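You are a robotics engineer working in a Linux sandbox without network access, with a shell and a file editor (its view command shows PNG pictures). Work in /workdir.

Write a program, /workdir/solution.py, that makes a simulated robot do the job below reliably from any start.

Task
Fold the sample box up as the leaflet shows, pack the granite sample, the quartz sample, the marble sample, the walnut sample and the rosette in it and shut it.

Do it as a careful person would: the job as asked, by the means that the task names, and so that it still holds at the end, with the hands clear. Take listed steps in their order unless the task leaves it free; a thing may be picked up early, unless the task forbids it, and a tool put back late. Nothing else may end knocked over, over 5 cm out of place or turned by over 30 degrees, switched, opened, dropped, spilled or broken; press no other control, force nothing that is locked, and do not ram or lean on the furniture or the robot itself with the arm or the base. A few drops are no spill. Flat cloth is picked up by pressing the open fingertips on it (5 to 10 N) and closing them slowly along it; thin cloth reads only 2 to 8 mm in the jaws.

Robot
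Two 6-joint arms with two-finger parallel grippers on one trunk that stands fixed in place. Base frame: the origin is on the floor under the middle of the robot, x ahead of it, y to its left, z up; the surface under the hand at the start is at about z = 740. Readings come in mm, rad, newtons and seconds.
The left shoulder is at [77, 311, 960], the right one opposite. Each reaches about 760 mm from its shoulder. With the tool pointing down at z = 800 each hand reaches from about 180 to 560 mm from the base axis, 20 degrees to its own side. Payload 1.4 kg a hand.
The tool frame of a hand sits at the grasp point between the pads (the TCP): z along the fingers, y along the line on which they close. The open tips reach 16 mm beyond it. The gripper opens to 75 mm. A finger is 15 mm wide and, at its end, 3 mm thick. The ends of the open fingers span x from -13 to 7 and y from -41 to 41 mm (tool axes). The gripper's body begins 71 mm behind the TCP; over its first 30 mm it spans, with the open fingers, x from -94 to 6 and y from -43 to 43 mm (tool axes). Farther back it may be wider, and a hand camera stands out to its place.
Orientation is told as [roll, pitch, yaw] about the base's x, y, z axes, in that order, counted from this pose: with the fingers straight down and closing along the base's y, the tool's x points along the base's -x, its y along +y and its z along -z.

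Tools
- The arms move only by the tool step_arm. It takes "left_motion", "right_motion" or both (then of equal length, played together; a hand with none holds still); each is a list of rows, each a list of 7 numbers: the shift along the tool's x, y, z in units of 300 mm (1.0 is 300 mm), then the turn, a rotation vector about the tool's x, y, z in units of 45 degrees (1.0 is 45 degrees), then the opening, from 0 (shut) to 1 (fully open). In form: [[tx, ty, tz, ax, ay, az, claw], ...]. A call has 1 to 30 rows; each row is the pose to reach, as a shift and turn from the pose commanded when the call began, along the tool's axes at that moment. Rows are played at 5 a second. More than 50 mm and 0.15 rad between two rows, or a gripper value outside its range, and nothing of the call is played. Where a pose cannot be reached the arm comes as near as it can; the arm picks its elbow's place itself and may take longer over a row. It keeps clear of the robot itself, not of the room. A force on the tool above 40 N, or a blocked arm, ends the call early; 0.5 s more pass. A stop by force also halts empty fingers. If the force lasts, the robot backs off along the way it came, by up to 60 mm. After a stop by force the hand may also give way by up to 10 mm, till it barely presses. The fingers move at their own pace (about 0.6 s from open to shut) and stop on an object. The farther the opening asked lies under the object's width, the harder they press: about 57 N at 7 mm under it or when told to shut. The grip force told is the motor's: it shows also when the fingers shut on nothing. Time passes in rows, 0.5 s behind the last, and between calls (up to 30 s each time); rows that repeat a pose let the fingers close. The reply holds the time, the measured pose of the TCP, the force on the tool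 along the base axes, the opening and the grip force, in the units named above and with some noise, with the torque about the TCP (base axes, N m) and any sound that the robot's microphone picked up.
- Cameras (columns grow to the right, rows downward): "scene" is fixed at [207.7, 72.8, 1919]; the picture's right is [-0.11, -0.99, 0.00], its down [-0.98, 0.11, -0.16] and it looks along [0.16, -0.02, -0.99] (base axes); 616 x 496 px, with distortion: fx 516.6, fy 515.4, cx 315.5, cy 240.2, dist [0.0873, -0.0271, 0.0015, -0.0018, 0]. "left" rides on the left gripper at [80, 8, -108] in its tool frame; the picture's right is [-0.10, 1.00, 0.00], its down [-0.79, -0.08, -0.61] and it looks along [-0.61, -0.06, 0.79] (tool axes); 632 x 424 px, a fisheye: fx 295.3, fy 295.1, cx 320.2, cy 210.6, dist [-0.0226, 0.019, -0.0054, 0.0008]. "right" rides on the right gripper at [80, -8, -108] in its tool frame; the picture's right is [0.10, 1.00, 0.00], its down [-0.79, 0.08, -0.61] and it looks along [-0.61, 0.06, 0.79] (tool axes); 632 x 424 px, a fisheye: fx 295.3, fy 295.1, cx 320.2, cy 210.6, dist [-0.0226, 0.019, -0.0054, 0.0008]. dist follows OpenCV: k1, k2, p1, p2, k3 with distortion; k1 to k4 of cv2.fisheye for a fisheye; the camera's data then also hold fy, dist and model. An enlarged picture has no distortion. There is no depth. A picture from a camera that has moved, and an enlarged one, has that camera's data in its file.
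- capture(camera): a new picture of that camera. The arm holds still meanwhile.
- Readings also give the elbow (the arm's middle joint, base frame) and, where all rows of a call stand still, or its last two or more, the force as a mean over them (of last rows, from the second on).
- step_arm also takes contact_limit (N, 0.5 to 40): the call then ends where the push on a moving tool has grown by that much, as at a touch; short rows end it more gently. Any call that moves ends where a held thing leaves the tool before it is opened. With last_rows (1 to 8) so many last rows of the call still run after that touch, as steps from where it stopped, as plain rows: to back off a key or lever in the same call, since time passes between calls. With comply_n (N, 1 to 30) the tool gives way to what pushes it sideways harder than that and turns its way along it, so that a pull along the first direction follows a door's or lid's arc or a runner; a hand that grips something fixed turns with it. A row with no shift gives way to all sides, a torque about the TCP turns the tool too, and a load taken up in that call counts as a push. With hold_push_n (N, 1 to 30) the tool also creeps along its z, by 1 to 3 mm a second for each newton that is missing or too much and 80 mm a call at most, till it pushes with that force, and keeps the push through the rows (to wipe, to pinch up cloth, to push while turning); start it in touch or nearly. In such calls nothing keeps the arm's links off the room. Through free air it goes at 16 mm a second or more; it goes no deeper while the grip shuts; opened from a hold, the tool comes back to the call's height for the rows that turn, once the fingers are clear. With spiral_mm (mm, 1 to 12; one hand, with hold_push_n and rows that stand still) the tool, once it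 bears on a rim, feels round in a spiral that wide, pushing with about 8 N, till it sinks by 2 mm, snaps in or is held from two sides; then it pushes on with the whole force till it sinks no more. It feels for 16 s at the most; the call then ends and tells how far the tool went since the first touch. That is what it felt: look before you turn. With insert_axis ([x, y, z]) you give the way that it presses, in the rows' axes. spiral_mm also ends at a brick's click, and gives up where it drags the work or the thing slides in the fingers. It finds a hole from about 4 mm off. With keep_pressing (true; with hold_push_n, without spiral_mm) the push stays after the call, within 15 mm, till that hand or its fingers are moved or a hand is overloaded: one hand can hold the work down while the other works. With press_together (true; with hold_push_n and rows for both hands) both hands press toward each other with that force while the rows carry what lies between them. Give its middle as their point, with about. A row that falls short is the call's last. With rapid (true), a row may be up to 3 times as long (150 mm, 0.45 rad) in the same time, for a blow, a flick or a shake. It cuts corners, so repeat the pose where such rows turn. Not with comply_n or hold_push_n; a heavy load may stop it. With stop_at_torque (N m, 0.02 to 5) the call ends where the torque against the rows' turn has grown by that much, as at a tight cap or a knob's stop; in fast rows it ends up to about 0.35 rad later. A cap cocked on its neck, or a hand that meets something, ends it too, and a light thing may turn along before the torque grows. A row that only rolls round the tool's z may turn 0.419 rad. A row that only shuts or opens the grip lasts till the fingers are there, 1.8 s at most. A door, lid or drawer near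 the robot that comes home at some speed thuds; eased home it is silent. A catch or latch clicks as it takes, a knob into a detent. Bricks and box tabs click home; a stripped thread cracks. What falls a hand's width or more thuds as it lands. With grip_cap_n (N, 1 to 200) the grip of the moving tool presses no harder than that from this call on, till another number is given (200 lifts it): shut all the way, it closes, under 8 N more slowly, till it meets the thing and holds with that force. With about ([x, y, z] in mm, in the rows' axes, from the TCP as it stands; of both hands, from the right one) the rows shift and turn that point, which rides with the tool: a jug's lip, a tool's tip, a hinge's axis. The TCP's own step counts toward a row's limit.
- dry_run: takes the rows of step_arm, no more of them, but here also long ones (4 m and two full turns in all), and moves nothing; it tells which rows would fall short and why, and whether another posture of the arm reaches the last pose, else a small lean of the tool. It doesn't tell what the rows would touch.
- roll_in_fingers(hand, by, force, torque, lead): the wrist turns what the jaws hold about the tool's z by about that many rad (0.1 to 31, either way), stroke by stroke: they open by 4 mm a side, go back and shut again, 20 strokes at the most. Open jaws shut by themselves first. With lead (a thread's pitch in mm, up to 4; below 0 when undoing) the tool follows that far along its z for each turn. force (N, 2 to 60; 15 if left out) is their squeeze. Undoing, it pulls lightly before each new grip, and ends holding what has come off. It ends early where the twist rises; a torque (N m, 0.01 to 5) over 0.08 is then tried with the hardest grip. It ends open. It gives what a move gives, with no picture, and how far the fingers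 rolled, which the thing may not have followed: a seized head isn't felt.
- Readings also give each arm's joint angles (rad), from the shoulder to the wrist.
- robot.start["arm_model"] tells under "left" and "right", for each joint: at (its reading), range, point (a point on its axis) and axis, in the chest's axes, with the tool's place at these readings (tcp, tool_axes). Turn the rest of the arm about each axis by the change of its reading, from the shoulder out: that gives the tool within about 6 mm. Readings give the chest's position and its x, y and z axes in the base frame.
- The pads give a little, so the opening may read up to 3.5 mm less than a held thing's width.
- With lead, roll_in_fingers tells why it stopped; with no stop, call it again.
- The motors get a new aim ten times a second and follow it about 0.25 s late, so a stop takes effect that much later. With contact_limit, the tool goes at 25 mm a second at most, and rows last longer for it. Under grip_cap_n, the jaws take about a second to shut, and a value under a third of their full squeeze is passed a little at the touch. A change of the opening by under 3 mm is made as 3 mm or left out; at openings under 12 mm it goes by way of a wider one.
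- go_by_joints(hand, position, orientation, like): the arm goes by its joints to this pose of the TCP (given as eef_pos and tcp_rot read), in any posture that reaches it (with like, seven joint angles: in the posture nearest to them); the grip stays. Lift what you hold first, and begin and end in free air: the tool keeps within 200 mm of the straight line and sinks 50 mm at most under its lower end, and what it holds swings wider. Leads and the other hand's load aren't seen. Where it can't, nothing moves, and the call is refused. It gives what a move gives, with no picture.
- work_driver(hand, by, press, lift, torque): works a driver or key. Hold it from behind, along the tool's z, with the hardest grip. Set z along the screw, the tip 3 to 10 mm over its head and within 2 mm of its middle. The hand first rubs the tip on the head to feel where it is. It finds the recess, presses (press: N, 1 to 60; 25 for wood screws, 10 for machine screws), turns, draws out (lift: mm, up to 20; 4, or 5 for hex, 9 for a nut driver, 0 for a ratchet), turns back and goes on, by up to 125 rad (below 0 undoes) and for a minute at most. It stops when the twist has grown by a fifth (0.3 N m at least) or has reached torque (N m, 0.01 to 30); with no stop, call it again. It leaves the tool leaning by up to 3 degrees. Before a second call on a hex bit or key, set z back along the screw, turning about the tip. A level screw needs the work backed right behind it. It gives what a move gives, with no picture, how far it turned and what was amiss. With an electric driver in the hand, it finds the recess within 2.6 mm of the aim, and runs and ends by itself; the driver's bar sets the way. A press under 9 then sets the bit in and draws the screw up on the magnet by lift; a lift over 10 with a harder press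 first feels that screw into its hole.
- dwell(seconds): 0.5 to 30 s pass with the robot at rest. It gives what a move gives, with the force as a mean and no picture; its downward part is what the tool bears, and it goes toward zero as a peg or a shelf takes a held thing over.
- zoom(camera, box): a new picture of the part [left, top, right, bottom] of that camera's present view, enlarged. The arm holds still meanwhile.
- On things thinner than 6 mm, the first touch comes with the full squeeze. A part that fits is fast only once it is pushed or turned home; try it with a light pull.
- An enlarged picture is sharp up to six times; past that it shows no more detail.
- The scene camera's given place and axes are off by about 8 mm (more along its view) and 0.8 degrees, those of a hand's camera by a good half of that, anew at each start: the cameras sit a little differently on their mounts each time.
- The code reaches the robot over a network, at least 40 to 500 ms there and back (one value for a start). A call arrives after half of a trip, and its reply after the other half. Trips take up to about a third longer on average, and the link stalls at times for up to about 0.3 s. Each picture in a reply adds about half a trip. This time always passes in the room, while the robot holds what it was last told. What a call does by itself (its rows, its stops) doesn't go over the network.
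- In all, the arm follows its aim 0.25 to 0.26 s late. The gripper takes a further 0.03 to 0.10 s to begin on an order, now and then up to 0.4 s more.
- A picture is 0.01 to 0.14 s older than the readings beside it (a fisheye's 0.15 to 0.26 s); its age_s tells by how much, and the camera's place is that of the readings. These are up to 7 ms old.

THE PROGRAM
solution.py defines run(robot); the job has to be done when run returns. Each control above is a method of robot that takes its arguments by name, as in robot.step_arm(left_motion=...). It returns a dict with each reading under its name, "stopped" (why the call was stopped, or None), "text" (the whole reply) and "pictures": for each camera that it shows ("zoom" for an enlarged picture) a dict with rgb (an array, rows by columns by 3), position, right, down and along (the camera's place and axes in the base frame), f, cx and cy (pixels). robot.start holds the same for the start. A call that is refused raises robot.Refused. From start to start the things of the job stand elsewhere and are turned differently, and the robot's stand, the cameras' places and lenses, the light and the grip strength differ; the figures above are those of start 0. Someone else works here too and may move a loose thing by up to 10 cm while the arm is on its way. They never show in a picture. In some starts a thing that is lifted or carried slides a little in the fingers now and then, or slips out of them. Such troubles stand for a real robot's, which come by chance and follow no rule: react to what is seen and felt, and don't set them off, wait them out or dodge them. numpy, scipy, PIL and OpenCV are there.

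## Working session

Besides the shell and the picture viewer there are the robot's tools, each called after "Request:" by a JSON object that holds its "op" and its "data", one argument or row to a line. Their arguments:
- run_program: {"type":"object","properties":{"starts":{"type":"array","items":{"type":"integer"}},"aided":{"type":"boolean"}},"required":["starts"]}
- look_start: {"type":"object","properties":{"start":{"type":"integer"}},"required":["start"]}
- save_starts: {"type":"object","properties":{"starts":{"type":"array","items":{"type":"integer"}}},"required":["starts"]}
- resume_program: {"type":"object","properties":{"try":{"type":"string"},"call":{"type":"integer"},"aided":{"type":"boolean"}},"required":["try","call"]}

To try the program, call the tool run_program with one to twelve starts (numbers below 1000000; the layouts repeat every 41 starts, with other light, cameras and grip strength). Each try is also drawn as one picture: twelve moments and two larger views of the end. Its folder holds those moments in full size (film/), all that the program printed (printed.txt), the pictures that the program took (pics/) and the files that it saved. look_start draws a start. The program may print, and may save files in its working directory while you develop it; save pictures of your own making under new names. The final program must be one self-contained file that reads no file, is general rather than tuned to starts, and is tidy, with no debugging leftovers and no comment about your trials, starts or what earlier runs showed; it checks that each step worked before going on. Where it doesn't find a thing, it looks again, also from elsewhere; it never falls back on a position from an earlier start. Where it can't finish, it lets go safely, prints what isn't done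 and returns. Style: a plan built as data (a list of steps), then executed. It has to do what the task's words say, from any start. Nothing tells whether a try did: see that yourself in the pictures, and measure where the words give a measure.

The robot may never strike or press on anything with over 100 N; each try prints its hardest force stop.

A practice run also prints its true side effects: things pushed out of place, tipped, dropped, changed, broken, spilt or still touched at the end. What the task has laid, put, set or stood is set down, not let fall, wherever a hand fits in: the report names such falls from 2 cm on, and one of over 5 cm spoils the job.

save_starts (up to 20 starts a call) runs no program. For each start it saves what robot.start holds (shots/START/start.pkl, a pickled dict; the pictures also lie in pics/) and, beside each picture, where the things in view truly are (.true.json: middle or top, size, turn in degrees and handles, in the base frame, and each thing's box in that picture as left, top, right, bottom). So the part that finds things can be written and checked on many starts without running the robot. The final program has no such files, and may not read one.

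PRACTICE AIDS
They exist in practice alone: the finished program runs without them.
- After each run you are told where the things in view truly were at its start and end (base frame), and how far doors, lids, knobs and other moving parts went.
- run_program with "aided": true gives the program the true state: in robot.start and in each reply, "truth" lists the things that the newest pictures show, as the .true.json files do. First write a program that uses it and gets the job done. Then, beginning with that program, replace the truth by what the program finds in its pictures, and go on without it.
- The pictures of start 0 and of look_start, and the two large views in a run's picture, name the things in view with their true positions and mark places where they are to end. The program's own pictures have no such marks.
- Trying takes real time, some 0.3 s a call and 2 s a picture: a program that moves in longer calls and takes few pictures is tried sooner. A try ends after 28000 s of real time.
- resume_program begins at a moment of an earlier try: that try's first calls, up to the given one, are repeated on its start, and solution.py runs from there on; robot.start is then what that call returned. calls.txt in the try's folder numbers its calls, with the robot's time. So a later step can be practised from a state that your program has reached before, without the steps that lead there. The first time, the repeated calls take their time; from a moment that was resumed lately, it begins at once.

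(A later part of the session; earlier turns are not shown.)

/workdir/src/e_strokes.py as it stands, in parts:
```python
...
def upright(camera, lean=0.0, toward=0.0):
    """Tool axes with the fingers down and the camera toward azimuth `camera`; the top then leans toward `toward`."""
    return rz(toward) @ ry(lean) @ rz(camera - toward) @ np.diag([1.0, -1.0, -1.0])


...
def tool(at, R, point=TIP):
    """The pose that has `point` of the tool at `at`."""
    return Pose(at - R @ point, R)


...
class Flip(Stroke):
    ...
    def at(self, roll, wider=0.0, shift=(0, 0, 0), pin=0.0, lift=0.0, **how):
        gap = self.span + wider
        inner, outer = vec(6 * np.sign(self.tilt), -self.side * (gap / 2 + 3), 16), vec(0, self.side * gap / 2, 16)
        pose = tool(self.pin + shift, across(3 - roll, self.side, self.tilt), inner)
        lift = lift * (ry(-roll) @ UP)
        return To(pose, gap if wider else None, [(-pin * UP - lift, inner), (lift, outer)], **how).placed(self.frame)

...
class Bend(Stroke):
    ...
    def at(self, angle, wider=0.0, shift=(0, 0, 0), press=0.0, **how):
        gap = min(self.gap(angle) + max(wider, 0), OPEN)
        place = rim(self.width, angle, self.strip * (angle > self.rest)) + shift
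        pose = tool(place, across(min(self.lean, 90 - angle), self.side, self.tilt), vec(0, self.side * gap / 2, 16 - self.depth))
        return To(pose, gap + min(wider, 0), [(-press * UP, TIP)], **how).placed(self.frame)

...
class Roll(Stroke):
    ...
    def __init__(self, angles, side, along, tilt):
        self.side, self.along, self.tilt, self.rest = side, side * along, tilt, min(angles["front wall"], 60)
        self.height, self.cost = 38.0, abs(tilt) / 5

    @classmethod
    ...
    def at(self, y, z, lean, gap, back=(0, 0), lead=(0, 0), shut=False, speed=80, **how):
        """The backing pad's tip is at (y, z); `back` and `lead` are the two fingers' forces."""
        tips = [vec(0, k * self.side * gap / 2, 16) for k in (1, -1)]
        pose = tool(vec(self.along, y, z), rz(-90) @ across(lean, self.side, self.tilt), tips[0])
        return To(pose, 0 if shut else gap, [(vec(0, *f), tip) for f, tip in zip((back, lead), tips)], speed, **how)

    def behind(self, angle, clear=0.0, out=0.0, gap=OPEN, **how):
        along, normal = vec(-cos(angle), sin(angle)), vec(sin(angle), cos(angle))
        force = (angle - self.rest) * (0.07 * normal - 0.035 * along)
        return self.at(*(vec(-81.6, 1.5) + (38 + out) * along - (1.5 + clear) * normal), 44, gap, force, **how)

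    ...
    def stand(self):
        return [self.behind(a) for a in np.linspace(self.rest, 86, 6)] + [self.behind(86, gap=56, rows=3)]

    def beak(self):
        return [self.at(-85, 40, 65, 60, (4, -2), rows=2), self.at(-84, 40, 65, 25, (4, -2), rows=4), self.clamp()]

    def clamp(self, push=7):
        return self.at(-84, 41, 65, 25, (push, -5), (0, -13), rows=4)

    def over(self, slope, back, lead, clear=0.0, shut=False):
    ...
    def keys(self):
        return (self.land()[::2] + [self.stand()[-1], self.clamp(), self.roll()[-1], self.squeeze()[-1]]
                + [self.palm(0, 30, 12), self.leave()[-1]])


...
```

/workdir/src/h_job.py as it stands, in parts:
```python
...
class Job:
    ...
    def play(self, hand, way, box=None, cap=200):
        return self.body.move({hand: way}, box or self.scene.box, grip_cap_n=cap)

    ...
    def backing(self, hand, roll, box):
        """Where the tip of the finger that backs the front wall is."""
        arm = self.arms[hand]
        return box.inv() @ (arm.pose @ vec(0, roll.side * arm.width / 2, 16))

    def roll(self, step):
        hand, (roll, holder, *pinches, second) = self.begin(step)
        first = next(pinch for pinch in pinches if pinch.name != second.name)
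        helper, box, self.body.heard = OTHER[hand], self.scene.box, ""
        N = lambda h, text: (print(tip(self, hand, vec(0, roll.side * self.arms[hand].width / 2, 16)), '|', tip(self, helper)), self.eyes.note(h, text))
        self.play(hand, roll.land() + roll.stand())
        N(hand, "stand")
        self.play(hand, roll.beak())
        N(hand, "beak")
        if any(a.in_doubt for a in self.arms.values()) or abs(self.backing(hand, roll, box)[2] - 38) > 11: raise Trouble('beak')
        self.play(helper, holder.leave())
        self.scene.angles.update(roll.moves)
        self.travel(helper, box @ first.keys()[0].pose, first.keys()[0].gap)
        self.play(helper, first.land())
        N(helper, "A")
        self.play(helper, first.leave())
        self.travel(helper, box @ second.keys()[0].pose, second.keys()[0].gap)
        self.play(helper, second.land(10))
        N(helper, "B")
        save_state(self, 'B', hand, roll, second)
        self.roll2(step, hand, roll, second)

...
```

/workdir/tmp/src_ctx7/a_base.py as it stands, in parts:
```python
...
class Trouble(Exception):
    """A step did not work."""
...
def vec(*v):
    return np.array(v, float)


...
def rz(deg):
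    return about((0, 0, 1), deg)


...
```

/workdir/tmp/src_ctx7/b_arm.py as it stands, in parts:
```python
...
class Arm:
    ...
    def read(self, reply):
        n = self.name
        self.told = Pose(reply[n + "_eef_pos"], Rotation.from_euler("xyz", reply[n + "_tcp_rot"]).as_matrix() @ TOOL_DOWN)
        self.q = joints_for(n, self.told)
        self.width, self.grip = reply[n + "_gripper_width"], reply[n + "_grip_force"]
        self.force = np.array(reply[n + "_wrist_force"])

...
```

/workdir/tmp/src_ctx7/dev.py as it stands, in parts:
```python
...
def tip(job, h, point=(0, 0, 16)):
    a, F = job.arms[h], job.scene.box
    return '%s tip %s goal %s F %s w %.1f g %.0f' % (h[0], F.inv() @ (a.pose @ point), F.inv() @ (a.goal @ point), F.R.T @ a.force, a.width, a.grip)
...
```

```bash
cd /workdir && cat src/b_arm.py src/c_box.py src/dev.py
```

```text
# ------------------------------------------------------------------ motion

FRICTION_LAG = vec(0.17, 0.36, 0.23, 0.17, 0.23, 0.17)    # degrees that a joint trails its aim
GIVE = np.degrees(1 / vec(80, 80, 80, 10, 10, 10))        # degrees per N m that a joint yields
SAG = vec(0, 0.035, 0.04, 0.35, 0.1, 0)                   # the same for what the readings don't show
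OPEN = 75.0
TIP = vec(0, 0, 16)
NO_PUSH = np.zeros(6)


def camera_pose(picture):
    R = np.c_[picture["right"], picture["down"], picture["along"]]
    return Pose(picture["position"], Rotation.from_matrix(R).as_matrix())


class Arm:
    """One arm. Poses are true ones: the readings corrected by the calibration."""

    def __init__(self, name, start):
        self.name = name
        self.offset = np.zeros(6)
        self.read(start)
        self.mount_told = self.told.inv() @ camera_pose(start["pictures"][name])
        self.mount = self.mount_told
        self.gap, self.in_doubt = OPEN, False
        self.aim_at_reading()

    def read(self, reply):
        n = self.name
        self.told = Pose(reply[n + "_eef_pos"], Rotation.from_euler("xyz", reply[n + "_tcp_rot"]).as_matrix() @ TOOL_DOWN)
        self.q = joints_for(n, self.told)
        self.width, self.grip = reply[n + "_gripper_width"], reply[n + "_grip_force"]
        self.force = np.array(reply[n + "_wrist_force"])

    def aim_at_reading(self):
        self.aim, self.q_goal, self.lead, self.push = self.told, self.q, np.zeros(6), NO_PUSH

    def recover_aim(self):
        """At rest in free air: where the arm is well off its goal after a stop, so is the commanded pose."""
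        off = tool_at(self.name, self.q_goal).inv() @ self.told
        if norm(off.p) > 3.5 or norm(log_rot(off.R)) > 0.025:
            self.aim = self.aim @ off
        self.in_doubt = False

    def bend(self, q):
        return self.offset + SAG * weight_torques(self.name, q)

    def pose_at(self, q):
        return tool_at(self.name, q + self.bend(q))

    @property
    def pose(self):
        return self.pose_at(self.q)

    @property
    def goal(self):
        return self.pose_at(self.q_goal)

    def solve(self, goal):
        """The joint readings at which the tool truly has this pose."""
        q = joints_for(self.name, goal)
        return q - self.bend(q)

    def next_aim(self, goal, push):
        """The pose to command so that the tool gets to `goal` and exerts the wrench `push`."""
        q = self.solve(goal)
        self.lead = np.clip(self.lead + 3 * (q - self.q_goal), -FRICTION_LAG, FRICTION_LAG)
        self.q_goal, self.push = q, push
        q = q + self.lead + GIVE * joint_torques(self.name, q, push)
        return tool_at(self.name, np.clip(q, LOWEST + 0.2, HIGHEST - 0.2))


class To:
    """A waypoint: pose, opening (mm) and loads; what is left out stays as it was.

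    A load is a force (N) that the tool is to exert and the point of the tool where it does so."""

    def __init__(self, pose=None, gap=None, loads=None, speed=150.0, rows=1):
        self.pose, self.gap, self.loads, self.speed, self.rows = pose, gap, loads, speed, rows

    def placed(self, frame):
        return To(self.pose and frame @ self.pose, self.gap,
                  self.loads and [(frame.R @ force, point) for force, point in self.loads], self.speed, self.rows)

    def wrench(self, pose):
        return sum((np.r_[force, np.cross(pose.R @ point, force)] for force, point in self.loads), NO_PUSH)


class Body:
    """Both arms and the cameras."""

    def __init__(self, robot):
        self.robot = robot
        self.arms = {h: Arm(h, robot.start) for h in HANDS}
        self.heard = ""

    def take(self, reply):
        self.heard += str(reply.get("heard") or "")
        for arm in self.arms.values():
            arm.read(reply)
        return reply

    def wait(self, seconds):
        self.take(self.robot.dwell(seconds=seconds))

    @staticmethod
    def rows_of(arm, way):
        pose, gap, push, rows = arm.goal, arm.gap, arm.push, []
        for to in way:
            end = to.pose or pose
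            end_gap = gap if to.gap is None else float(np.clip(to.gap, 0, OPEN))
            end_push = push if to.loads is None else to.wrench(end)
            travel = max(norm(end.p - pose.p), norm((end_push - push)[:3]) * 2.5)
            turn = norm(log_rot(end.R @ pose.R.T))
            n = int(np.ceil(max(to.rows, travel / (to.speed / 5), turn / (to.speed / 1500)) - 1e-6))
            for t in np.arange(1, n + 1) / n:
                rows.append((pose.towards(end, t), gap + t * (end_gap - gap), push + t * (end_push - push)))
            pose, gap, push = end, end_gap, end_push
        return rows

    def move(self, ways, frame=None, **options):
        """Plays waypoints, {hand: [waypoint, ...]}, given in `frame`; returns why it was stopped, or None."""
        rows = {h: self.rows_of(self.arms[h], [to.placed(frame) if frame else to for to in way]) for h, way in ways.items()}
        longest = vec(47, 0.14) * (3 if options.get("rapid") else 1)
        aims = [{h: (self.arms[h].aim, self.arms[h].gap) for h in rows}]
        for i in range(max(len(r) for r in rows.values())):
            last, new = aims[-1], {}
            for h, r in rows.items():
                pose, gap, push = r[min(i, len(r) - 1)]
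                new[h] = (self.arms[h].next_aim(pose, push), gap)
            steps = [last[h][0].inv() @ new[h][0] for h in rows]
            n = int(max((vec(norm(d.p), norm(log_rot(d.R))) / longest).max() for d in steps)) + 1
            aims += [{h: (last[h][0].towards(new[h][0], k / n), new[h][1]) for h in rows} for k in range(1, n + 1)]
        for first in range(1, len(aims), 30):
            motion = {}
            for h in rows:
                arm = self.arms[h]
                origin, motion[h + "_motion"] = arm.aim.inv(), []
                for arm.aim, arm.gap in (row[h] for row in aims[first:first + 30]):
                    d = origin @ arm.aim
                    motion[h + "_motion"].append([*(d.p / 300), *(log_rot(d.R) / (np.pi / 4)), arm.gap / OPEN])
            reply = self.take(self.robot.step_arm(**motion, **options))
            for h in rows:
                self.arms[h].in_doubt |= any("out of reach" in key for key in reply)
            if reply["stopped"]:
                for arm in self.arms.values():
                    arm.in_doubt = True
                    arm.aim_at_reading()
                return reply["stopped"]
        return None

    def swing(self, hand, stops, gap=None):
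        """Waypoints that take the arm by its joints through the joint angles `stops`."""
        arm, way = self.arms[hand], []
        q = arm.q_goal
        for end in np.clip(stops, LOWEST + 1, HIGHEST - 1):
            poses = tool_at(hand, q + np.outer(np.linspace(0, 1, 9), end - q))
            turn = sum(norm(log_rot(b @ a.T)) for a, b in zip(poses.R, poses.R[1:]))
            n = int(np.ceil(max(norm(np.diff(poses.p, axis=0)).sum() / 70, turn / 0.26)))
            way += [To(arm.pose_at(q + (end - q) * k / n), gap, [], speed=1000) for k in range(1, n + 1)]
            q = end
        return way

    def look(self, hand):
        """A picture of a hand's camera, placed by the calibration."""
        arm = self.arms[hand]
        return View(self.robot.capture(camera=hand)["pictures"][hand], arm.pose @ arm.mount)


# ----------------------------------------------------------------- the box
# Box frame: origin on the table under the middle of the floor, y toward the lid, z up.

CARD = 3.0
HALF_OUTLINE = [
    (36.5, -188.6), (37.7, -191.5), (68.9, -191.5), (70.7, -188.6), (90.7, -188.6), (94.2, -133.8), (97.6, -133.6),
    (97.4, -79.3), (100.2, -79.3), (100.2, -138), (135.8, -138), (145.8, -118), (146, -79.2), (147.8, -79.2),
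    (147.8, 79.2), (146, 79.2), (145.8, 118), (135.8, 138), (100.2, 138), (100.2, 79.2), (97.2, 79.2), (97, 134),
    (93, 134), (92.9, 140), (100.8, 141.7), (110.7, 148.4), (119, 157.9), (127.9, 171.5), (135.3, 187.5),
    (135.3, 263.7), (93.2, 279.7), (93, 287), (87.7, 287), (75.7, 330)]


def mirrored(half):
    return np.array(half + [(-x, y) for x, y in half[::-1]], float)


OUTLINE = mirrored(HALF_OUTLINE)
SLOTS = [np.array([(s * 34.7, -77.4), (s * 34.7, -72.5), (s * 71.9, -72.5), (s * 71.9, -77.4)])[::s] for s in (1, -1)]


def edge_points(polygons, step=5.0, shortest=8.0):
    """Points along the sides of anticlockwise polygons, with their outward normals."""
    points, normals = [], []
    for polygon in polygons:
        for a, b in zip(polygon, np.roll(polygon, -1, 0)):
            length = np.linalg.norm(b - a)
            if length >= shortest:
                n = max(1, int((length - 4) / step))
                d = (b - a) / length
                points.append(a + np.outer(2 + (np.arange(n) + 0.5) / n * (length - 4), d))
                normals.append(np.tile([d[1], -d[0]], (n, 1)))
    return np.concatenate(points), np.concatenate(normals)


class Panel:
    """A panel as it lies in the flat blank: its parent, a point of its crease, the way out from there, its corners."""

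    def __init__(self, parent, crease, out, corners, spread=45.0, width=None):
        self.parent, self.crease, self.out = parent, vec(*crease, CARD / 2), vec(*out, 0)
        self.axis = np.cross(self.out, UP)
        corners = np.array(corners, float)
        area = (corners[:, 0] * np.roll(corners[:, 1], -1) - corners[:, 1] * np.roll(corners[:, 0], -1)).sum()
        self.corners = corners if area > 0 else corners[::-1]
        self.width = np.median(np.sort((self.corners - crease) @ out)[-2:]) if width is None else width
        self.grips = (-spread, 0, spread)
        low, high = corners.min(0) + 8, corners.max(0) - 4
        inside = [p for p in np.mgrid[low[0]:high[0]:16, low[1]:high[1]:16].reshape(2, -1).T
                  if cv2.pointPolygonTest(np.float32(corners), tuple(p), False) > 0]
        flat = np.array([*self.corners, *edge_points([self.corners], 12)[0], *inside])
        self.points = np.c_[flat, np.full(len(flat), CARD / 2)]

    def frame(self, along=0.0):
        """On the table under the crease: x outward, y along the crease."""
        return Pose(self.crease * (1, 1, 0) - along * self.axis, np.c_[self.out, -self.axis, UP])


PANELS = {
    "floor": Panel(None, (0, 0), (0, 1), mirrored([(96.5, -81.6), (96.5, 81.6)])),
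    "front wall": Panel("floor", (0, -81.6), (0, -1), mirrored([(97.5, -132.6), (97.5, -81.6)])),
    "wall top": Panel("front wall", (0, -132.6), (0, -1), mirrored([(93.8, -139.5), (94.2, -132.6)])),
    "inner wall": Panel("wall top", (0, -139.5), (0, -1), mirrored(HALF_OUTLINE[:5] + [(93.8, -139.5)]), 15, 49.1),
    "back wall": Panel("floor", (0, 81.6), (0, 1), mirrored([(97.1, 81.6), (97.1, 132.6)])),
    "lid": Panel("back wall", (0, 132.6), (0, 1), mirrored([(93, 132.6), (93, 285.7)])),
    "lid flap": Panel("lid", (0, 285.7), (0, 1), mirrored([(88, 285.7), (75.7, 330)]), 30)}
SIDES = {"right": 1, "left": -1}
for side, s in SIDES.items():
    PANELS[side + " side"] = Panel("floor", (s * 96.5, 0), (s, 0), [(s * x, y) for x, y in (
        (96.5, -78), (147.8, -78), (147.8, 78), (96.5, 78))])
    for end, e in (("front", -1), ("back", 1)):
        PANELS[f"{side} {end} ear"] = Panel(side + " side", (s * 123, e * 78), (0, e), [(s * x, e * y) for x, y in (
            (100.2, 78), (100.2, 138), (135.8, 138), (145.8, 118), (146, 78))])
    PANELS[side + " lid wing"] = Panel("lid", (s * 92.4, 225), (s, 0), [(s * x, y) for x, y in (
        [(92.4, 140)] + HALF_OUTLINE[24:30] + [(92.4, 280)])], 20)


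def fold(angles):
    """Where each panel's flat coordinates get to with the creases at these angles (numbers or arrays)."""
    poses = {}
    for name, panel in PANELS.items():
        R = about(panel.axis, angles.get(name, 0.0))
        turn = Pose(panel.crease - R @ panel.crease, R)
        poses[name] = poses[panel.parent] @ turn if panel.parent else turn
    return poses


def card_points(angles, without=()):
    poses = fold(angles)
    return np.concatenate([poses[name] @ panel.points for name, panel in PANELS.items() if name not in without])


# Each sample's length, width and height, and its place in the box: x, y and the axis along which the fingers close.
SAMPLES = {"granite sample": (50, 50, 20), "quartz sample": (50, 50, 20), "marble sample": (50, 50, 20),
           "walnut sample": (70, 45, 19), "rosette": (56, 56, 20)}
PLACES = {"granite sample": (-57, 37, "y"), "quartz sample": (0, 37, "y"), "marble sample": (57, 37, "y"),
          "walnut sample": (-40, -27, "y"), "rosette": (42, -28, "x")}


# ---- development helpers
import pickle, os, time
np.set_printoptions(precision=1, suppress=True, linewidth=200)
SHORT = {'right side': 'RS', 'left side': 'LS', 'right front ear': 'RFE', 'left front ear': 'LFE', 'right back ear': 'RBE', 'left back ear': 'LBE',
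         'front wall': 'FW', 'wall top': 'WT', 'inner wall': 'IW', 'back wall': 'BW', 'lid': 'LID', 'lid flap': 'FLAP', 'right lid wing': 'RW', 'left lid wing': 'LW'}
def truth_line(reply):
    o = []
    for t in reply.get('truth', []):
        n = t['name'][11:]
        if t['name'] == 'sample box': o.insert(0, 'box %s y%d t%s' % ([int(c) for c in t['centre']], t['yaw'] % 360, t['tilt']))
        elif n in SHORT and abs(t['now']) > 1.5: o.append('%s=%.0f' % (SHORT[n], t['now']))
    return ' '.join(o)
class Counter:
    def __init__(self, robot, n=0):
        self._r, self.n, self.start, self.Refused = robot, n, robot.start, robot.Refused
    def __getattr__(self, name):
        def call(**kw):
            try:
                r = getattr(self._r, name)(**kw)
            finally:
                self.n += 1
            self.last = r
            odd = [l for l in r["text"].split("\n") if not l.startswith("stopped") and name in ('step_arm', 'go_by_joints', 'dwell') and not l.startswith(('time_s', 'left_', 'right_', 'chest ')) and 'joints allow a turn' not in l and 'stops so far' not in l]
            if odd or r['stopped']: print('  <%d %s: %s | %s>' % (self.n, name, str(r["stopped"])[:75], " / ".join(odd)[:90]))
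            return r
        return call
class _P(pickle.Pickler):
    def persistent_id(self, o):
        if isinstance(o, Counter): return 'robot'
        if (isinstance(o, type) or callable(o)) and globals().get(getattr(o, '__name__', '')) is o and getattr(o, '__module__', '') == __name__: return o.__name__
def save_state(job, note='', *things):
    robot = job.body.robot; coming, job.coming = job.coming, []
    _P(open('state_%d.pkl' % robot.n, 'wb')).dump((job,) + things); job.coming = coming
    print('[state %d t=%.0f] %s' % (robot.n, robot.last.get('time_s', -1), note))
def load_state(robot, run, call):
    robot = Counter(robot, call); robot.last = robot.start
    class U(pickle.Unpickler):
        def persistent_load(self, i): return robot if i == 'robot' else globals()[i]
    out = U(open('/workdir/runs/%s/state_%d.pkl' % (run, call), 'rb')).load()
    return out if len(out) > 1 else out[0]
def tip(job, h, point=(0, 0, 16)):
    a, F = job.arms[h], job.scene.box
    return '%s tip %s goal %s F %s w %.1f g %.0f' % (h[0], F.inv() @ (a.pose @ point), F.inv() @ (a.goal @ point), F.R.T @ a.force, a.width, a.grip)
class TruthEyes:
    def __init__(self, body, scene):
        self.body, self.scene, self.fix, self.now, self.B = body, scene, Pose(), {}, None
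        self.read(body.robot.start); self.use()
    def read(self, r):
        T = {t['name']: t for t in r['truth']}
        self.now.update({n[11:]: t['now'] for n, t in T.items() if 'now' in t})
        self.things = {n: T[n] for n in SAMPLES if n in T}
        self.T = T
        if 'sample box' not in T: return
        a, b = [(0, 0)], [T['sample box']['centre'][:2]]
        for n in ('right side', 'left side', 'front wall', 'back wall'):
            if 'sample box ' + n in T: a.append(PANELS[n].crease[:2]); b.append(T['sample box ' + n]['pivot'][:2])
        a, b = np.array(a, float), np.array(b, float)
        yaw = T['sample box']['yaw']
        if len(a) >= 4:
            za, zb = (a - a.mean(0)) @ (1, 1j), (b - b.mean(0)) @ (1, 1j)
            yaw = yaw + 0.7 * wrap(np.degrees(np.angle((zb * za.conj()).sum())) - yaw)
        p = b.mean(0) - rz(yaw)[:2, :2] @ a.mean(0)
        self.B = on_table(p[0], p[1], yaw)
        self.T = T
    def infer(self):
        T = self.T
        if 'sample box back wall' not in T and 'sample box lid' in T:
            y, z = (self.B.inv() @ T['sample box lid']['pivot'])[1:] - (81.6, 1.5)
            self.now['back wall'] = float(np.degrees(np.arctan2(z, y)))
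    def use(self):
        self.infer()
        self.scene.box = self.fix @ self.B; self.scene.angles.update(self.now)
        for n, t in self.things.items():
            if t['centre'][2] < 751.5: self.scene.samples[n] = self.fix @ on_table(*t['centre'][:2], t['yaw'])
    def log(self, h, note, quiet=False):
        body = self.body; v = body.look(h); r = body.robot.last; a = body.arms[h]
        before = (self.scene.box.p, self.scene.box.R, dict(self.scene.angles))
        self.read(r); B = self.fix @ self.B
        if not quiet: print('#%d %s %s: %s' % (body.robot.n, h, note, truth_line(r)))
        pickle.dump(dict(picture=r['pictures'][h], pose=(v.pose.p, v.pose.R), q=a.q, width=a.width, hand=h, note=note, truth=r['truth'], now=dict(self.now), before=before,
                         B=(B.p, B.R), fix=(self.fix.p, self.fix.R), tools={k: (b.pose.p, b.pose.R, b.width, b.q + b.offset) for k, b in body.arms.items()}), open('look_%03d.pkl' % body.robot.n, 'wb'))
        return v
    def check_box(self, h, expected=None):
        self.log(h, str(expected or 'hover'), not expected); self.use()
    def check_sample(self, h, name):
        self.log(h, name, True); self.use()
    def note(self, h, text, w=230):
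        if not NOTES: return
        r = self.body.robot.zoom(camera=h, box=[320 - w, 424 - w * 1.34, 320 + w, 424]); self.read(r)
        print('#%d %s %s: %s' % (self.body.robot.n, h, text, truth_line(r)))
    def snap(self, note='', size=450, at=(0, 0, 20)):
        v, B = self.view, self.B
        u = v.project(B @ vec(*at)); w = size * v.focal[0] / np.linalg.norm(B.p - v.pose.p) / 2
        r = self.body.robot.zoom(camera='scene', box=[float(np.clip(c, 0, m)) for c, m in zip((u[0] - w, u[1] - w * .8, u[0] + w, u[1] + w * .8), (616, 496, 616, 496))])
        print('#%d %s: %s' % (self.body.robot.n, note, truth_line(r))); self.read(r)
NOTES = True
def dev_calibrate(job):
    body, blank, shots = job.body, job.scene.box, []
    job.park()
    for h in HANDS:
        arm = body.arms[h]
        c = blank.p
        az = np.degrees(np.arctan2(c[1] - SHOULDER[h][1], c[0] - 60))
        for roll, pitch, spin, dist in ((0, -5, 0, 300), (-25, -10, 30, 230), (25, -20, 80, 260), (-20, 10, 95, 300), (0, -30, 0, 280), (25, -10, -30, 230), (20, 10, -95, 300), (-25, -20, -80, 260)):
            R = rz(az) @ rx(roll) @ ry(pitch) @ rz(spin) @ TOOL_DOWN
            best = None
            for k in range(8):
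                d = R @ unit([-0.45, 0, 0.89])
                cam = c - d * dist - rz(az) @ vec(20 * k, 0, 0)
                P = Pose(cam - R @ vec(80, 0, -108), R)
                P.p[2] = max(P.p[2], 830)
                if job.scene.arm_room(h, arm.solve(P)) > 6: best = P; break
            if best is None: continue
            job.travel(h, best); body.wait(0.5)
            seen, H, n = fit_blank(job.eyes.log(h, 'cal', True), blank)
            if n > 60: shots.append((h, arm.q.copy(), seen, H))
        job.park(h)
    place, miss = calibrate(body.arms, shots, blank)
    print('cal', len(shots), miss, place.p, place.yaw(), [a.offset for a in body.arms.values()])
    job.eyes.fix = place @ blank.inv(); job.eyes.use()
def dev_job(robot, edge, leaf):
    job = Job(Counter(robot)); job.eyes = TruthEyes(job.body, job.scene); job.eyes.view = View(robot.start['pictures']['scene'])
    job.scene.edge, job.scene.leaflet = edge, Pose((leaf[0], leaf[1], TABLE_Z), rz(leaf[2]) @ ry(-60))
    dev_calibrate(job)
    sc = job.scene
    job.sides = sorted(SIDES, key=lambda d: -sc.cast(Act(sc.angles, Flip.kinds(d + ' side', sc.angles)), sc.box).score)
    return job
def dev_run(job, first=0, last=None):
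    plan = make_plan(job.sides)
    for i, step in list(enumerate(plan))[first:last]:
        job.coming = plan[i + 1:]
        save_state(job, 'before step %d %s' % (i, step.title))
        for _ in range(step.tries):
            if step.done(job.scene): break
            step.do(job, step)
        if not step.done(job.scene):
            print('FAILED', step.title); break
    save_state(job, 'end')
```

```bash
cd /workdir && cat exp/e32.py && cat mk.sh && tail -30 runs/060_start39/printed.txt | cut -c1-260 && echo ---- && grep -n "tip" runs/054_start39/printed.txt | tail -24 | cut -c1-240
```

```text
def run(robot):
    job = load_state(robot, '058_start39', 384)
    dev_run(job, 19)
    job.park(); job.eyes.snap('end')
#!/bin/bash
cd /workdir; cat src/[a-z]_*.py src/dev.py "$1" > solution.py; python3 -c "import solution"
[state 384 t=907] before step 19 roll the inner wall in
l tip [-49.8 -95.3  29.4] goal [-50.  -85.8  39.2] F [ 0.7 -4.4  2.4] w 56.0 g 2 | r tip [-41.4  16.9  -0.4] goal [-45.5  17.4   4.7] F [ 1.1  0.5 17.6] w 0.0 g 42
#397 left stand: box [440, -127, 741] y220 t0 LFE=75 IW=58 FW=63 LS=62 LBE=73 BW=52 RBE=73 RFE=75
l tip [ -47.9 -109.9   -2. ] goal [-50.  -89.2  29.8] F [-0.2 -1.5 12.3] w 49.6 g 53 | r tip [-41.5  17.1  -0.4] goal [-45.5  17.4   4.7] F [ 1.5  0.8 17.8] w 0.0 g 42
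#399 left beak: box [440, -127, 741] y220 t0 LFE=63 IW=88 FW=19 WT=3 LS=62 LBE=73 BW=52 RBE=73 RFE=63
Traceback (most recent call last):
  File "solution.py", line 1675, in run
    dev_run(job, 19)
    ~~~~~~~^^^^^^^^^
  File "solution.py", line 1669, in dev_run
    step.do(job, step)
    ~~~~~~~^^^^^^^^^^^
  File "solution.py", line 1452, in roll
    if any(a.in_doubt for a in self.arms.values()) or abs(self.backing(hand, roll, box)[2] - 38) > 11: raise Trouble('beak')
                                                                                                       ^^^^^^^^^^^^^^^^^^^^^
<run_path>.Trouble: beak
----
```

```bash
cd /workdir && cat src/f_room.py
```

```text
# -------------------------------------------------------------------- room
# Room is counted in mm; a degree that a joint has left counts as two.

HAND_BALLS = np.array([(-44, 0, -105, 48), (85, 0, -120, 26), (40, 0, -112, 26), (-15, 0, -35, 24), (-62, 0, -52, 32),
                       (-85, 52, -70, 22), (-85, -52, -70, 22), (-5, 48, -62, 22), (-5, -48, -62, 22)], float)
BALL_RADII = np.r_[HAND_BALLS[:, 3], 44, 46, 53, 40, 45, 68]
CHEST = vec(-60, -410, 845), vec(172, 410, 918)
LEAFLET = vec(0, -210, -150), vec(297, 210, 0)    # in its own frame: x up the board, z out of its face
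SAMPLE_RADIUS = 40.0
TIGHT, ROOMY = 3.0, 25.0
HOME = vec(400, -30, 225)                         # where both hands reach the box best: x, y, yaw


def balls(hand, q):
    """The middles of balls that cover the hand and the forearm."""
    points, axes = joint_axes(hand, q)
    elbow, wrist, knuckle = (points[..., i, :] for i in (2, 3, 4))
    links = [knuckle - 56 * axes[..., 4, :], knuckle, wrist + (knuckle - wrist) / 6] + [wrist + k * (elbow - wrist) for k in (0.33, 0.6, 0.9)]
    return np.concatenate([tool_at(hand, q).spread(HAND_BALLS[:, :3]), np.stack(links, -2)], -2)


def outside(points, low, high):
    d = np.maximum(low - points, points - high)
    return norm(np.maximum(d, 0)) + np.minimum(d.max(-1), 0)


def apart(a, b):
    """The gap between two arms' balls."""
    return (norm(a[..., :, None, :] - b[..., None, :, :]) - BALL_RADII[:, None] - BALL_RADII).min((-1, -2))


def off_hand(points, gap):
    """How far points, given in the tool's frame, lie from the hand."""
    x, y, z = points[..., 0], np.abs(points[..., 1]), points[..., 2]
    flare, thick = np.interp(z, (-52, -35, 16), (-98, -57, -6)), np.interp(z, (-55, -12, 16), (25, 8, 3))
    finger = np.max([x - 6, 0.7 * (flare - x), z - 16, -71 - z, gap / 2 - y, y - gap / 2 - thick], 0)
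    wrist = np.maximum(np.hypot(x + 44, y) - 40, np.abs(z + 160) - 60)
    return np.min([finger, wrist, outside(points, vec(-94, -43, -101), vec(6, 43, -71)),
                   outside(points, vec(0, -32, -130), vec(102, 32, -92))], 0)


class Choice:
    """The kinds of one stroke, with the room that each has among the panels at these sets of angles."""

    def __init__(self, strokes, *states):
        self.strokes, self.first = strokes, strokes[0]
        keys = [s.keys() for s in strokes]
        self.poses = Pose.stack([Pose.stack([k.pose for k in way]) for way in keys])
        self.pushes = np.array([[k.wrench(k.pose) for k in way] for way in keys]).reshape(len(keys), -1, 2, 3)
        self.gaps = np.array([[k.gap or 0.0 for k in way] for way in keys])
        self.cost = np.array([s.cost for s in strokes])
        card = {}
        for touches in {s.touches for s in strokes}:
            points = np.concatenate([np.zeros((0, 3))] + [card_points(angles, touches) for angles in states])
            card[touches] = np.r_[points[points[:, 2] > 6], [(0, 0, -999)]]
        camera = self.poses.spread(np.array([(102, y, -92) for y in (-32, 32)]))[..., 2].min((1, 2))
        self.clear = np.minimum(2 * camera - 10, [10 + 3 * off_hand(self.poses[i].inv().spread(card[s.touches]), self.gaps[i, :, None]).min()
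                                                  for i, s in enumerate(strokes)])


class Act:
    """A stroke of one hand and what the other hand does meanwhile."""

    def __init__(self, angles, main, *helping):
        moved = {**angles, **main[0].moves}
        self.choices = [Choice(main, angles)] + [Choice(strokes, angles, moved) for strokes in helping]


class Cast:
    """A hand for an act, and which kind of each of its strokes to take."""

    def __init__(self, score=-99.0, room=-99.0, hand=None, picks=()):
        self.score, self.room, self.hand, self.picks = score, room, hand, picks


class Scene:
    """What is known of the table and the things on it."""

    def __init__(self, arms):
        self.arms = arms
        self.edge = self.leaflet = self.box = None
        self.angles = dict.fromkeys(PANELS, 0.0)
        self.samples = {}

    def off_furniture(self, points):
        return np.minimum(outside(points, *CHEST), outside(self.leaflet.inv() @ points, *LEAFLET))

    def off_samples(self, points, without=()):
        """The level distance from the samples on the table, for points that are low enough to meet them."""
        gaps = [norm(points[..., :2] - place.p[:2]) - SAMPLE_RADIUS for name, place in self.samples.items() if name not in without]
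        return np.where(points[..., 2] < TABLE_Z + 35, np.min(gaps + [np.full(points.shape[:-1], 999.0)], 0), 999.0)

    def box_room(self, boxes):
        points = boxes.spread(card_points(self.angles)[::3])
        return np.minimum(np.min([self.off_furniture(points), self.off_samples(points), points[..., 0] - 125], (0, -1)),
                          boxes.p[..., 0] - self.edge - 45)

    def aims(self, hand, poses, pushes):
        """The joint angles that are commanded for the tool to exert these wrenches at these poses."""
        q = joints_for(hand, poses)
        return q - self.arms[hand].offset + GIVE * joint_torques(hand, q, pushes.reshape(q.shape))

    def swept(self, choice, hand, box, picks):
        """The arm's balls at each key, both where it is and where it aims."""
        poses = box @ choice.poses[picks]
        return balls(hand, np.stack([joints_for(hand, poses), self.aims(hand, poses, choice.pushes[picks] @ box.R.T)], -2))

    def arm_room(self, hand, q):
        return np.minimum(2 * joint_room(q - self.arms[hand].offset), (self.off_furniture(balls(hand, q)) - BALL_RADII).min(-1))

    def room(self, choice, hand, frames, on_box=True):
        """The room of each kind of a stroke (rows) in each of the frames (columns)."""
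        room = np.full((len(choice.strokes), len(frames.p)), -50.0)
        for i in np.flatnonzero(choice.clear > 0) if hand in choice.first.hands else ():
            poses = frames[:, None] @ choice.poses[i]
            q = joints_for(hand, poses)
            room[i] = 2 * joint_room(q).min(1)
            near = room[i] > 0
            if not near.any():
                continue
            poses, q = poses[near], q[near]
            loaded = self.aims(hand, poses, choice.pushes[i] @ np.swapaxes(frames.R[near, None], -1, -2))
            rooms = [self.arm_room(hand, q), 2 * joint_room(loaded) + 6,
                     choice.first.farthest + 20 - norm((poses.p - SHOULDER[hand])[..., :2])]
            if on_box:
                rooms += [np.where(poses.p[..., 2] < TABLE_Z + 30, poses.p[..., 0] - self.edge - choice.gaps[i] / 2, 99),
                          self.off_samples(poses.p) - choice.gaps[i] / 2 + 15]
            room[i, near] = np.minimum(np.min(rooms, (0, 2)), choice.clear[i])
        return np.minimum(room, ROOMY)

    def promise(self, act, boxes):
        """The best score that the act's main stroke has with the box at each of these poses."""
        main = act.choices[0]
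        return np.max([np.where(r > TIGHT, r - main.cost[:, None], -50) for r in (self.room(main, h, boxes) for h in HANDS)], (0, 1))

    def cast(self, act, box, on_box=True):
        best, main = Cast(), act.choices[0]
        for hand in HANDS:
            other, room = OTHER[hand], self.room(main, hand, box[None], on_box)[:, 0]
            order = [i for i in np.argsort(main.cost - room)[:8] if room[i] > 0]
            helping = []
            for choice in act.choices[1:] if order else ():
                own = self.room(choice, other, box[None])[:, 0]
                able = np.flatnonzero(own >= min(own.max(), 0.1))
                helping.append((able, own[able], choice.cost[able], self.swept(choice, other, box, able)))
            for i in order:
                body, picks, least, cost = self.swept(main, hand, box, i), [i], room[i], main.cost[i]
                for (able, own, costs, others), keys in zip(helping, main.first.beside) if least - cost > best.score else ():
                    own = np.minimum(np.minimum(own, least), apart(others[:, :, None], body[keys]).min((1, 2, 3)) - 4)
                    j = np.argmax(np.where(own > TIGHT, own - costs / 2, own - 50))
                    picks, least, cost = picks + [able[j]], own[j], cost + costs[j] / 2
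                score = least - cost - 30 * (least < TIGHT)
                if score > best.score and len(picks) == len(act.choices):
                    best = Cast(score, least, hand, picks)
        return best

    def handles(self):
        """The grips for carrying; a side that is set upright would press the back wall down with its ear."""
        upright = (0,) if self.angles["back wall"] > 12 else (78, 92)
        return [s for side in SIDES for s in Pinch.kinds(side + " side", self.angles, upright)]

    def carrying(self, act, wishes):
        """How to carry the box to where the act, and if it can be the wished ones, have room: [(hand, handle, poses)]."""
        here = vec(*self.box.p[:2], self.box.yaw())
        cells = np.stack(np.meshgrid(30.0 * np.arange(-11, 12), 35.0 * np.arange(-12, 13), 15.0 * np.arange(24), indexing="ij"), -1) + here
        boxes, start = on_table(*np.moveaxis(cells, -1, 0)), (11, 12, 0)
        free = (np.abs(cells[..., 0] - 420) < 200) & (np.abs(cells[..., 1] + 50) < 330)
        free[[0, -1]] = free[:, [0, -1]] = False
        free[free] = self.box_room(boxes[free]) > min(12, self.box_room(self.box) - 1)
        free[start] = True
        handles = Choice(self.handles(), self.angles)
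        handles.clear[[s.rest < 45 for s in handles.strokes]] = -1
        able = np.zeros((1 + 2 * len(handles.strokes), *free.shape), bool)
        able[0] = free
        able[1:, free] = np.concatenate([self.room(handles, h, boxes[free]) for h in HANDS]) > 8
        node = np.full(able.shape, -1)
        node[able] = np.arange(able.sum())
        held = able.copy()
        held[0] = False
        links = [(np.broadcast_to(node[0], able.shape)[held], node[held], 4 + np.r_[0, handles.cost, handles.cost][np.nonzero(held)[0]] / 8)]
        for step in list(product((-1, 0, 1), repeat=3))[:13]:
            beside = np.roll(node, step, (1, 2, 3))
            both = held & (beside >= 0)
            links.append((node[both], beside[both], np.full(both.sum(), 0.25 * norm(step))))
        a, b, length = (np.concatenate(column) for column in zip(*links))
        graph = csr_matrix((length, (a, b)), (able.sum(),) * 2)
        effort, before = csgraph.dijkstra(graph, False, node[0][start], return_predecessors=True)
        ends = np.flatnonzero(np.isfinite(effort[:free.sum()]))
        places, away = boxes[free][ends], cells[free][ends] - HOME
        bonus = np.minimum(self.box_room(places), 35) / 6 - effort[ends] - norm(away[:, :2]) / 80 - np.abs(wrap(away[:, 2])) / 30
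        acts, weights = [act] + wishes, [1.0] + [0.7 ** k / 2 for k in range(len(wishes))]
        promise = [self.promise(a, places) for a in acts]
        bound = bonus + promise[0] + sum(w * np.maximum(p, -5) for w, p in zip(weights[1:], promise[1:]))
        best, end = -np.inf, None
        for k in np.argsort(-bound)[:250]:
            if bound[k] <= best or promise[0][k] < -40:
                break
            total = bound[k]
            for a, w, p in zip(acts, weights, promise):
                if total > best and len(a.choices) > 1 and p[k] > -40:
                    cast, floor = self.cast(a, places[k]), -np.inf if a is act else -5
                    total += w * (max(cast.score if cast.room > TIGHT else -np.inf, floor) - max(p[k], floor))
            if total > best:
                best, end = total, ends[k]
        if end is None:
            return None
        path, spots = [], np.argwhere(able)
        while end >= 0:
            path, end = [spots[end]] + path, before[end]
        count = len(handles.strokes)
        return [(HANDS[(layer - 1) // count], (layer - 1) % count, [boxes[tuple(s[1:])] for s in run])
                for layer, run in groupby(path, lambda s: s[0]) if layer]
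```

```bash
cd /workdir && python3 - <<'E'
import re
p='src/e_strokes.py'; s=open(p).read()
s=s.replace("""        self.height, self.cost = 38.0, abs(tilt) / 5
""","""        self.height, self.lead, self.cost = 38.0, 0.0, abs(tilt) / 5
""")
s=s.replace("""pose = tool(vec(self.along, y, z), rz(-90)""","""pose = tool(vec(self.along, y + self.lead, z), rz(-90)""")
s=s.replace("""        return [self.behind(a) for a in np.linspace(self.rest, 86, 6)] + [self.behind(86, gap=56, rows=3)]

    def beak(self):
        return [self.at(-85, 40, 65, 60, (4, -2), rows=2), self.at(-84, 40, 65, 25, (4, -2), rows=4), self.clamp()]

    def clamp(self, push=7):
        return self.at(-84, 41, 65, 25, (push, -5), (0, -13), rows=4)
""","""        return [self.behind(a) for a in np.linspace(self.rest, 86, 6)]

    def beak(self, lean=65, gap=25, load=1.0):
        return self.at(-84, 40, lean, gap, (4 + 2 * load, -2 - 3 * load), (0, -13 * load), rows=3)
""")
s=s.replace("[self.stand()[-1], self.clamp(), ","[self.stand()[-1], self.beak(), ")
open(p,'w').write(s)
p='src/h_job.py'; s=open(p).read()
s=s.replace("""    def roll(self, step):
""","""    def back_up(self, hand, roll, *beak):
        \"\"\"Plays a waypoint of the beak and moves its aim till the backing fingertip holds the wall upright.\"\"\"
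        for _ in range(5):
            if self.play(hand, [roll.beak(*beak)]):
                return False
            miss = -83.5 - self.backing(hand, roll, self.scene.box)[1]
            print(beak, 'lead %.1f' % roll.lead, tip(self, hand, vec(0, roll.side * self.arms[hand].width / 2, 16)))
            if -3.5 < miss < 2:
                return True
            roll.lead += 0.8 * miss
        return False

    def roll(self, step):
""")
s=s.replace("""        N(hand, "stand")
        self.play(hand, roll.beak())
        N(hand, "beak")
        if any(a.in_doubt for a in self.arms.values()) or abs(self.backing(hand, roll, box)[2] - 38) > 11: raise Trouble('beak')
""","""        ok = all(self.back_up(hand, roll, *beak) for beak in ((44, 60, 0), (65, 55, 0), (65, 25, 0), (65, 25, 0.5), (65, 25, 1)))
        N(hand, "beak")
        if not ok or abs(self.backing(hand, roll, box)[2] - 38) > 11: raise Trouble('beak')
""")
open(p,'w').write(s)
E
./mk.sh exp/e32.py
```

```text
(no output)
```

Request:
{"op": "resume_program", "data": {
  "try": "058_start39",
  "call": 384,
  "aided": true
}}

```text
start 39: the program crashed; ended at 971 s after 18 calls; force stops 0; side effects: sample box is still touched; sample box front is still touched; picture: runs/061_start39/film.png
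truly, at the start (base frame, mm): sample box middle [420.0, -113.0, 741.0], turned -165.0 degrees; granite sample middle [377.0, 186.0, 750.0], turned 70.0 degrees; sample box inside top [420.0, -114.0, 743.0], turned -165.0 degrees; quartz sample middle [477.0, 130.0, 750.0], turned -102.0 degrees; marble sample middle [259.0, 308.0, 750.0], turned 135.0 degrees; walnut sample middle [607.0, 226.0, 749.0], turned -94.0 degrees; rosette middle [506.0, 245.0, 750.0], turned -142.0 degrees; sample box right front ear middle [275.0, -39.0, 741.0], turned to -0.0 degrees (shut 90.0, open 0.0); sample box inner wall middle [378.0, 47.0, 741.0], turned to -0.0 degrees (shut 90.0, open 0.0); sample box right side middle [301.0, -143.0, 741.0], turned to 0.0 degrees (shut 90.0, open 0.0); sample box front wall middle [393.0, -9.0, 741.0], turned to -0.0 degrees (shut 90.0, open 0.0); sample box wall top middle [386.0, 19.0, 741.0], turned to -0.0 degrees (shut 90.0, open 0.0); sample box left front ear middle [511.0, 22.0, 741.0], turned to -0.0 degrees (shut 90.0, open 0.0); sample box right back ear middle [328.0, -246.0, 741.0], turned to 0.0 degrees (shut 90.0, open 0.0); sample box back wall middle [447.0, -216.0, 741.0], turned to -0.0 degrees (shut 90.0, open 0.0); sample box left side middle [538.0, -82.0, 741.0], turned to 0.0 degrees (shut 90.0, open 0.0)
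truly, at the end (base frame, mm): sample box middle [441.0, -126.0, 741.0], turned -140.0 degrees; granite sample middle [377.0, 186.0, 750.0], turned 70.0 degrees; sample box inside top [442.0, -128.0, 743.0], turned -140.0 degrees; quartz sample middle [477.0, 130.0, 750.0], turned -102.0 degrees; walnut sample middle [607.0, 226.0, 749.0], turned -94.0 degrees; rosette middle [506.0, 245.0, 750.0], turned -142.0 degrees; sample box left front ear middle [449.0, -5.0, 777.0], turned to 70.3 degrees (shut 90.0, open 0.0); sample box front wall middle [380.0, -53.0, 763.0], turned to 56.0 degrees (shut 90.0, open 0.0); sample box wall top middle [369.0, -40.0, 787.0], turned to -0.5 degrees (shut 90.0, open 0.0); sample box inner wall middle [373.0, -45.0, 813.0], turned to 52.7 degrees (shut 90.0, open 0.0); sample box back wall middle [504.0, -201.0, 762.0], turned to 51.9 degrees (shut 90.0, open 0.0); sample box left side middle [525.0, -56.0, 764.0], turned to 61.7 degrees (shut 90.0, open 0.0); sample box right back ear middle [432.0, -247.0, 777.0], turned to 73.4 degrees (shut 90.0, open 0.0); sample box right side middle [358.0, -196.0, 764.0], turned to 62.1 degrees (shut 90.0, open 0.0); sample box left back ear middle [562.0, -138.0, 777.0], turned to 73.3 degrees (shut 90.0, open 0.0); sample box right front ear middle [320.0, -113.0, 777.0], turned to 70.5 degrees (shut 90.0, open 0.0)
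truly, parts that move: sample box right front ear turns from 90 (shut) to 0 (open) degrees: -0 at the start, -0 to 76.1 on the way, 70.5 at the end; sample box inner wall turns from 90 (shut) to 0 (open) degrees: -0 at the start, -0 to 52.7 on the way, 52.7 at the end; sample box right side turns from 90 (shut) to 0 (open) degrees: 0 at the start, 0 to 63.2 on the way, 62.1 at the end; sample box front wall turns from 90 (shut) to 0 (open) degrees: -0 at the start, -0 to 65 on the way, 56 at the end; sample box wall top turns from 90 (shut) to 0 (open) degrees: -0 at the start, -0.5 to -0 on the way, -0.5 at the end; sample box left front ear turns from 90 (shut) to 0 (open) degrees: -0 at the start, -0 to 76 on the way, 70.3 at the end; sample box right back ear turns from 90 (shut) to 0 (open) degrees: 0 at the start, 0 to 73.4 on the way, 73.4 at the end; sample box back wall turns from 90 (shut) to 0 (open) degrees: -0 at the start, -0 to 52.2 on the way, 51.9 at the end
[state 384 t=907] before step 19 roll the inner wall in
(44, 60, 0) lead 0.0 l tip [-49.7 -93.9  28.4] goal [-50.  -84.3  39.7] F [-0.5 -2.6  1.8] w 60.7 g 1
(44, 60, 0) lead 8.3 l tip [-49.8 -91.9  22.7] goal [-50.  -76.   39.7] F [ 0.3 -8.9  0.5] w 60.8 g 2
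(44, 60, 0) lead 15.0 l tip [-50.  -90.4  20.1] goal [-50.  -69.3  39.7] F [-0.8 -7.4  0.3] w 60.8 g 3
(44, 60, 0) lead 20.5 l tip [-49.5 -89.1  15.1] goal [-50.  -63.8  39.7] F [-0.3 -6.6  1. ] w 60.8 g 1
(44, 60, 0) lead 25.0 l tip [-49.6 -87.6  12.7] goal [-50.  -59.4  39.6] F [-0.6 -8.3 -0.4] w 61.0 g 2
l tip [-49.6 -87.6  12.7] goal [-50.  -59.4  39.6] F [-0.6 -8.3 -0.4] w 61.0 g 2 | r tip [-0.4 21.8  0.2] goal [-5.7 22.1  4.7] F [ 1.2  0.2 18. ] w 0.0 g 42
#402 left beak: box [441, -126, 741] y220 t0 LFE=70 FW=56 IW=53 BW=52 LS=62 RBE=73 RS=62 LBE=73 RFE=70
Traceback (most recent call last):
  File "solution.py", line 1683, in run
    dev_run(job, 19)
    ~~~~~~~^^^^^^^^^
  File "solution.py", line 1677, in dev_run
    step.do(job, step)
    ~~~~~~~^^^^^^^^^^^
  File "solution.py", line 1460, in roll
    if not ok or abs(self.backing(hand, roll, box)[2] - 38) > 11: raise Trouble('beak')
                                                                  ^^^^^^^^^^^^^^^^^^^^^
<run_path>.Trouble: beak
```

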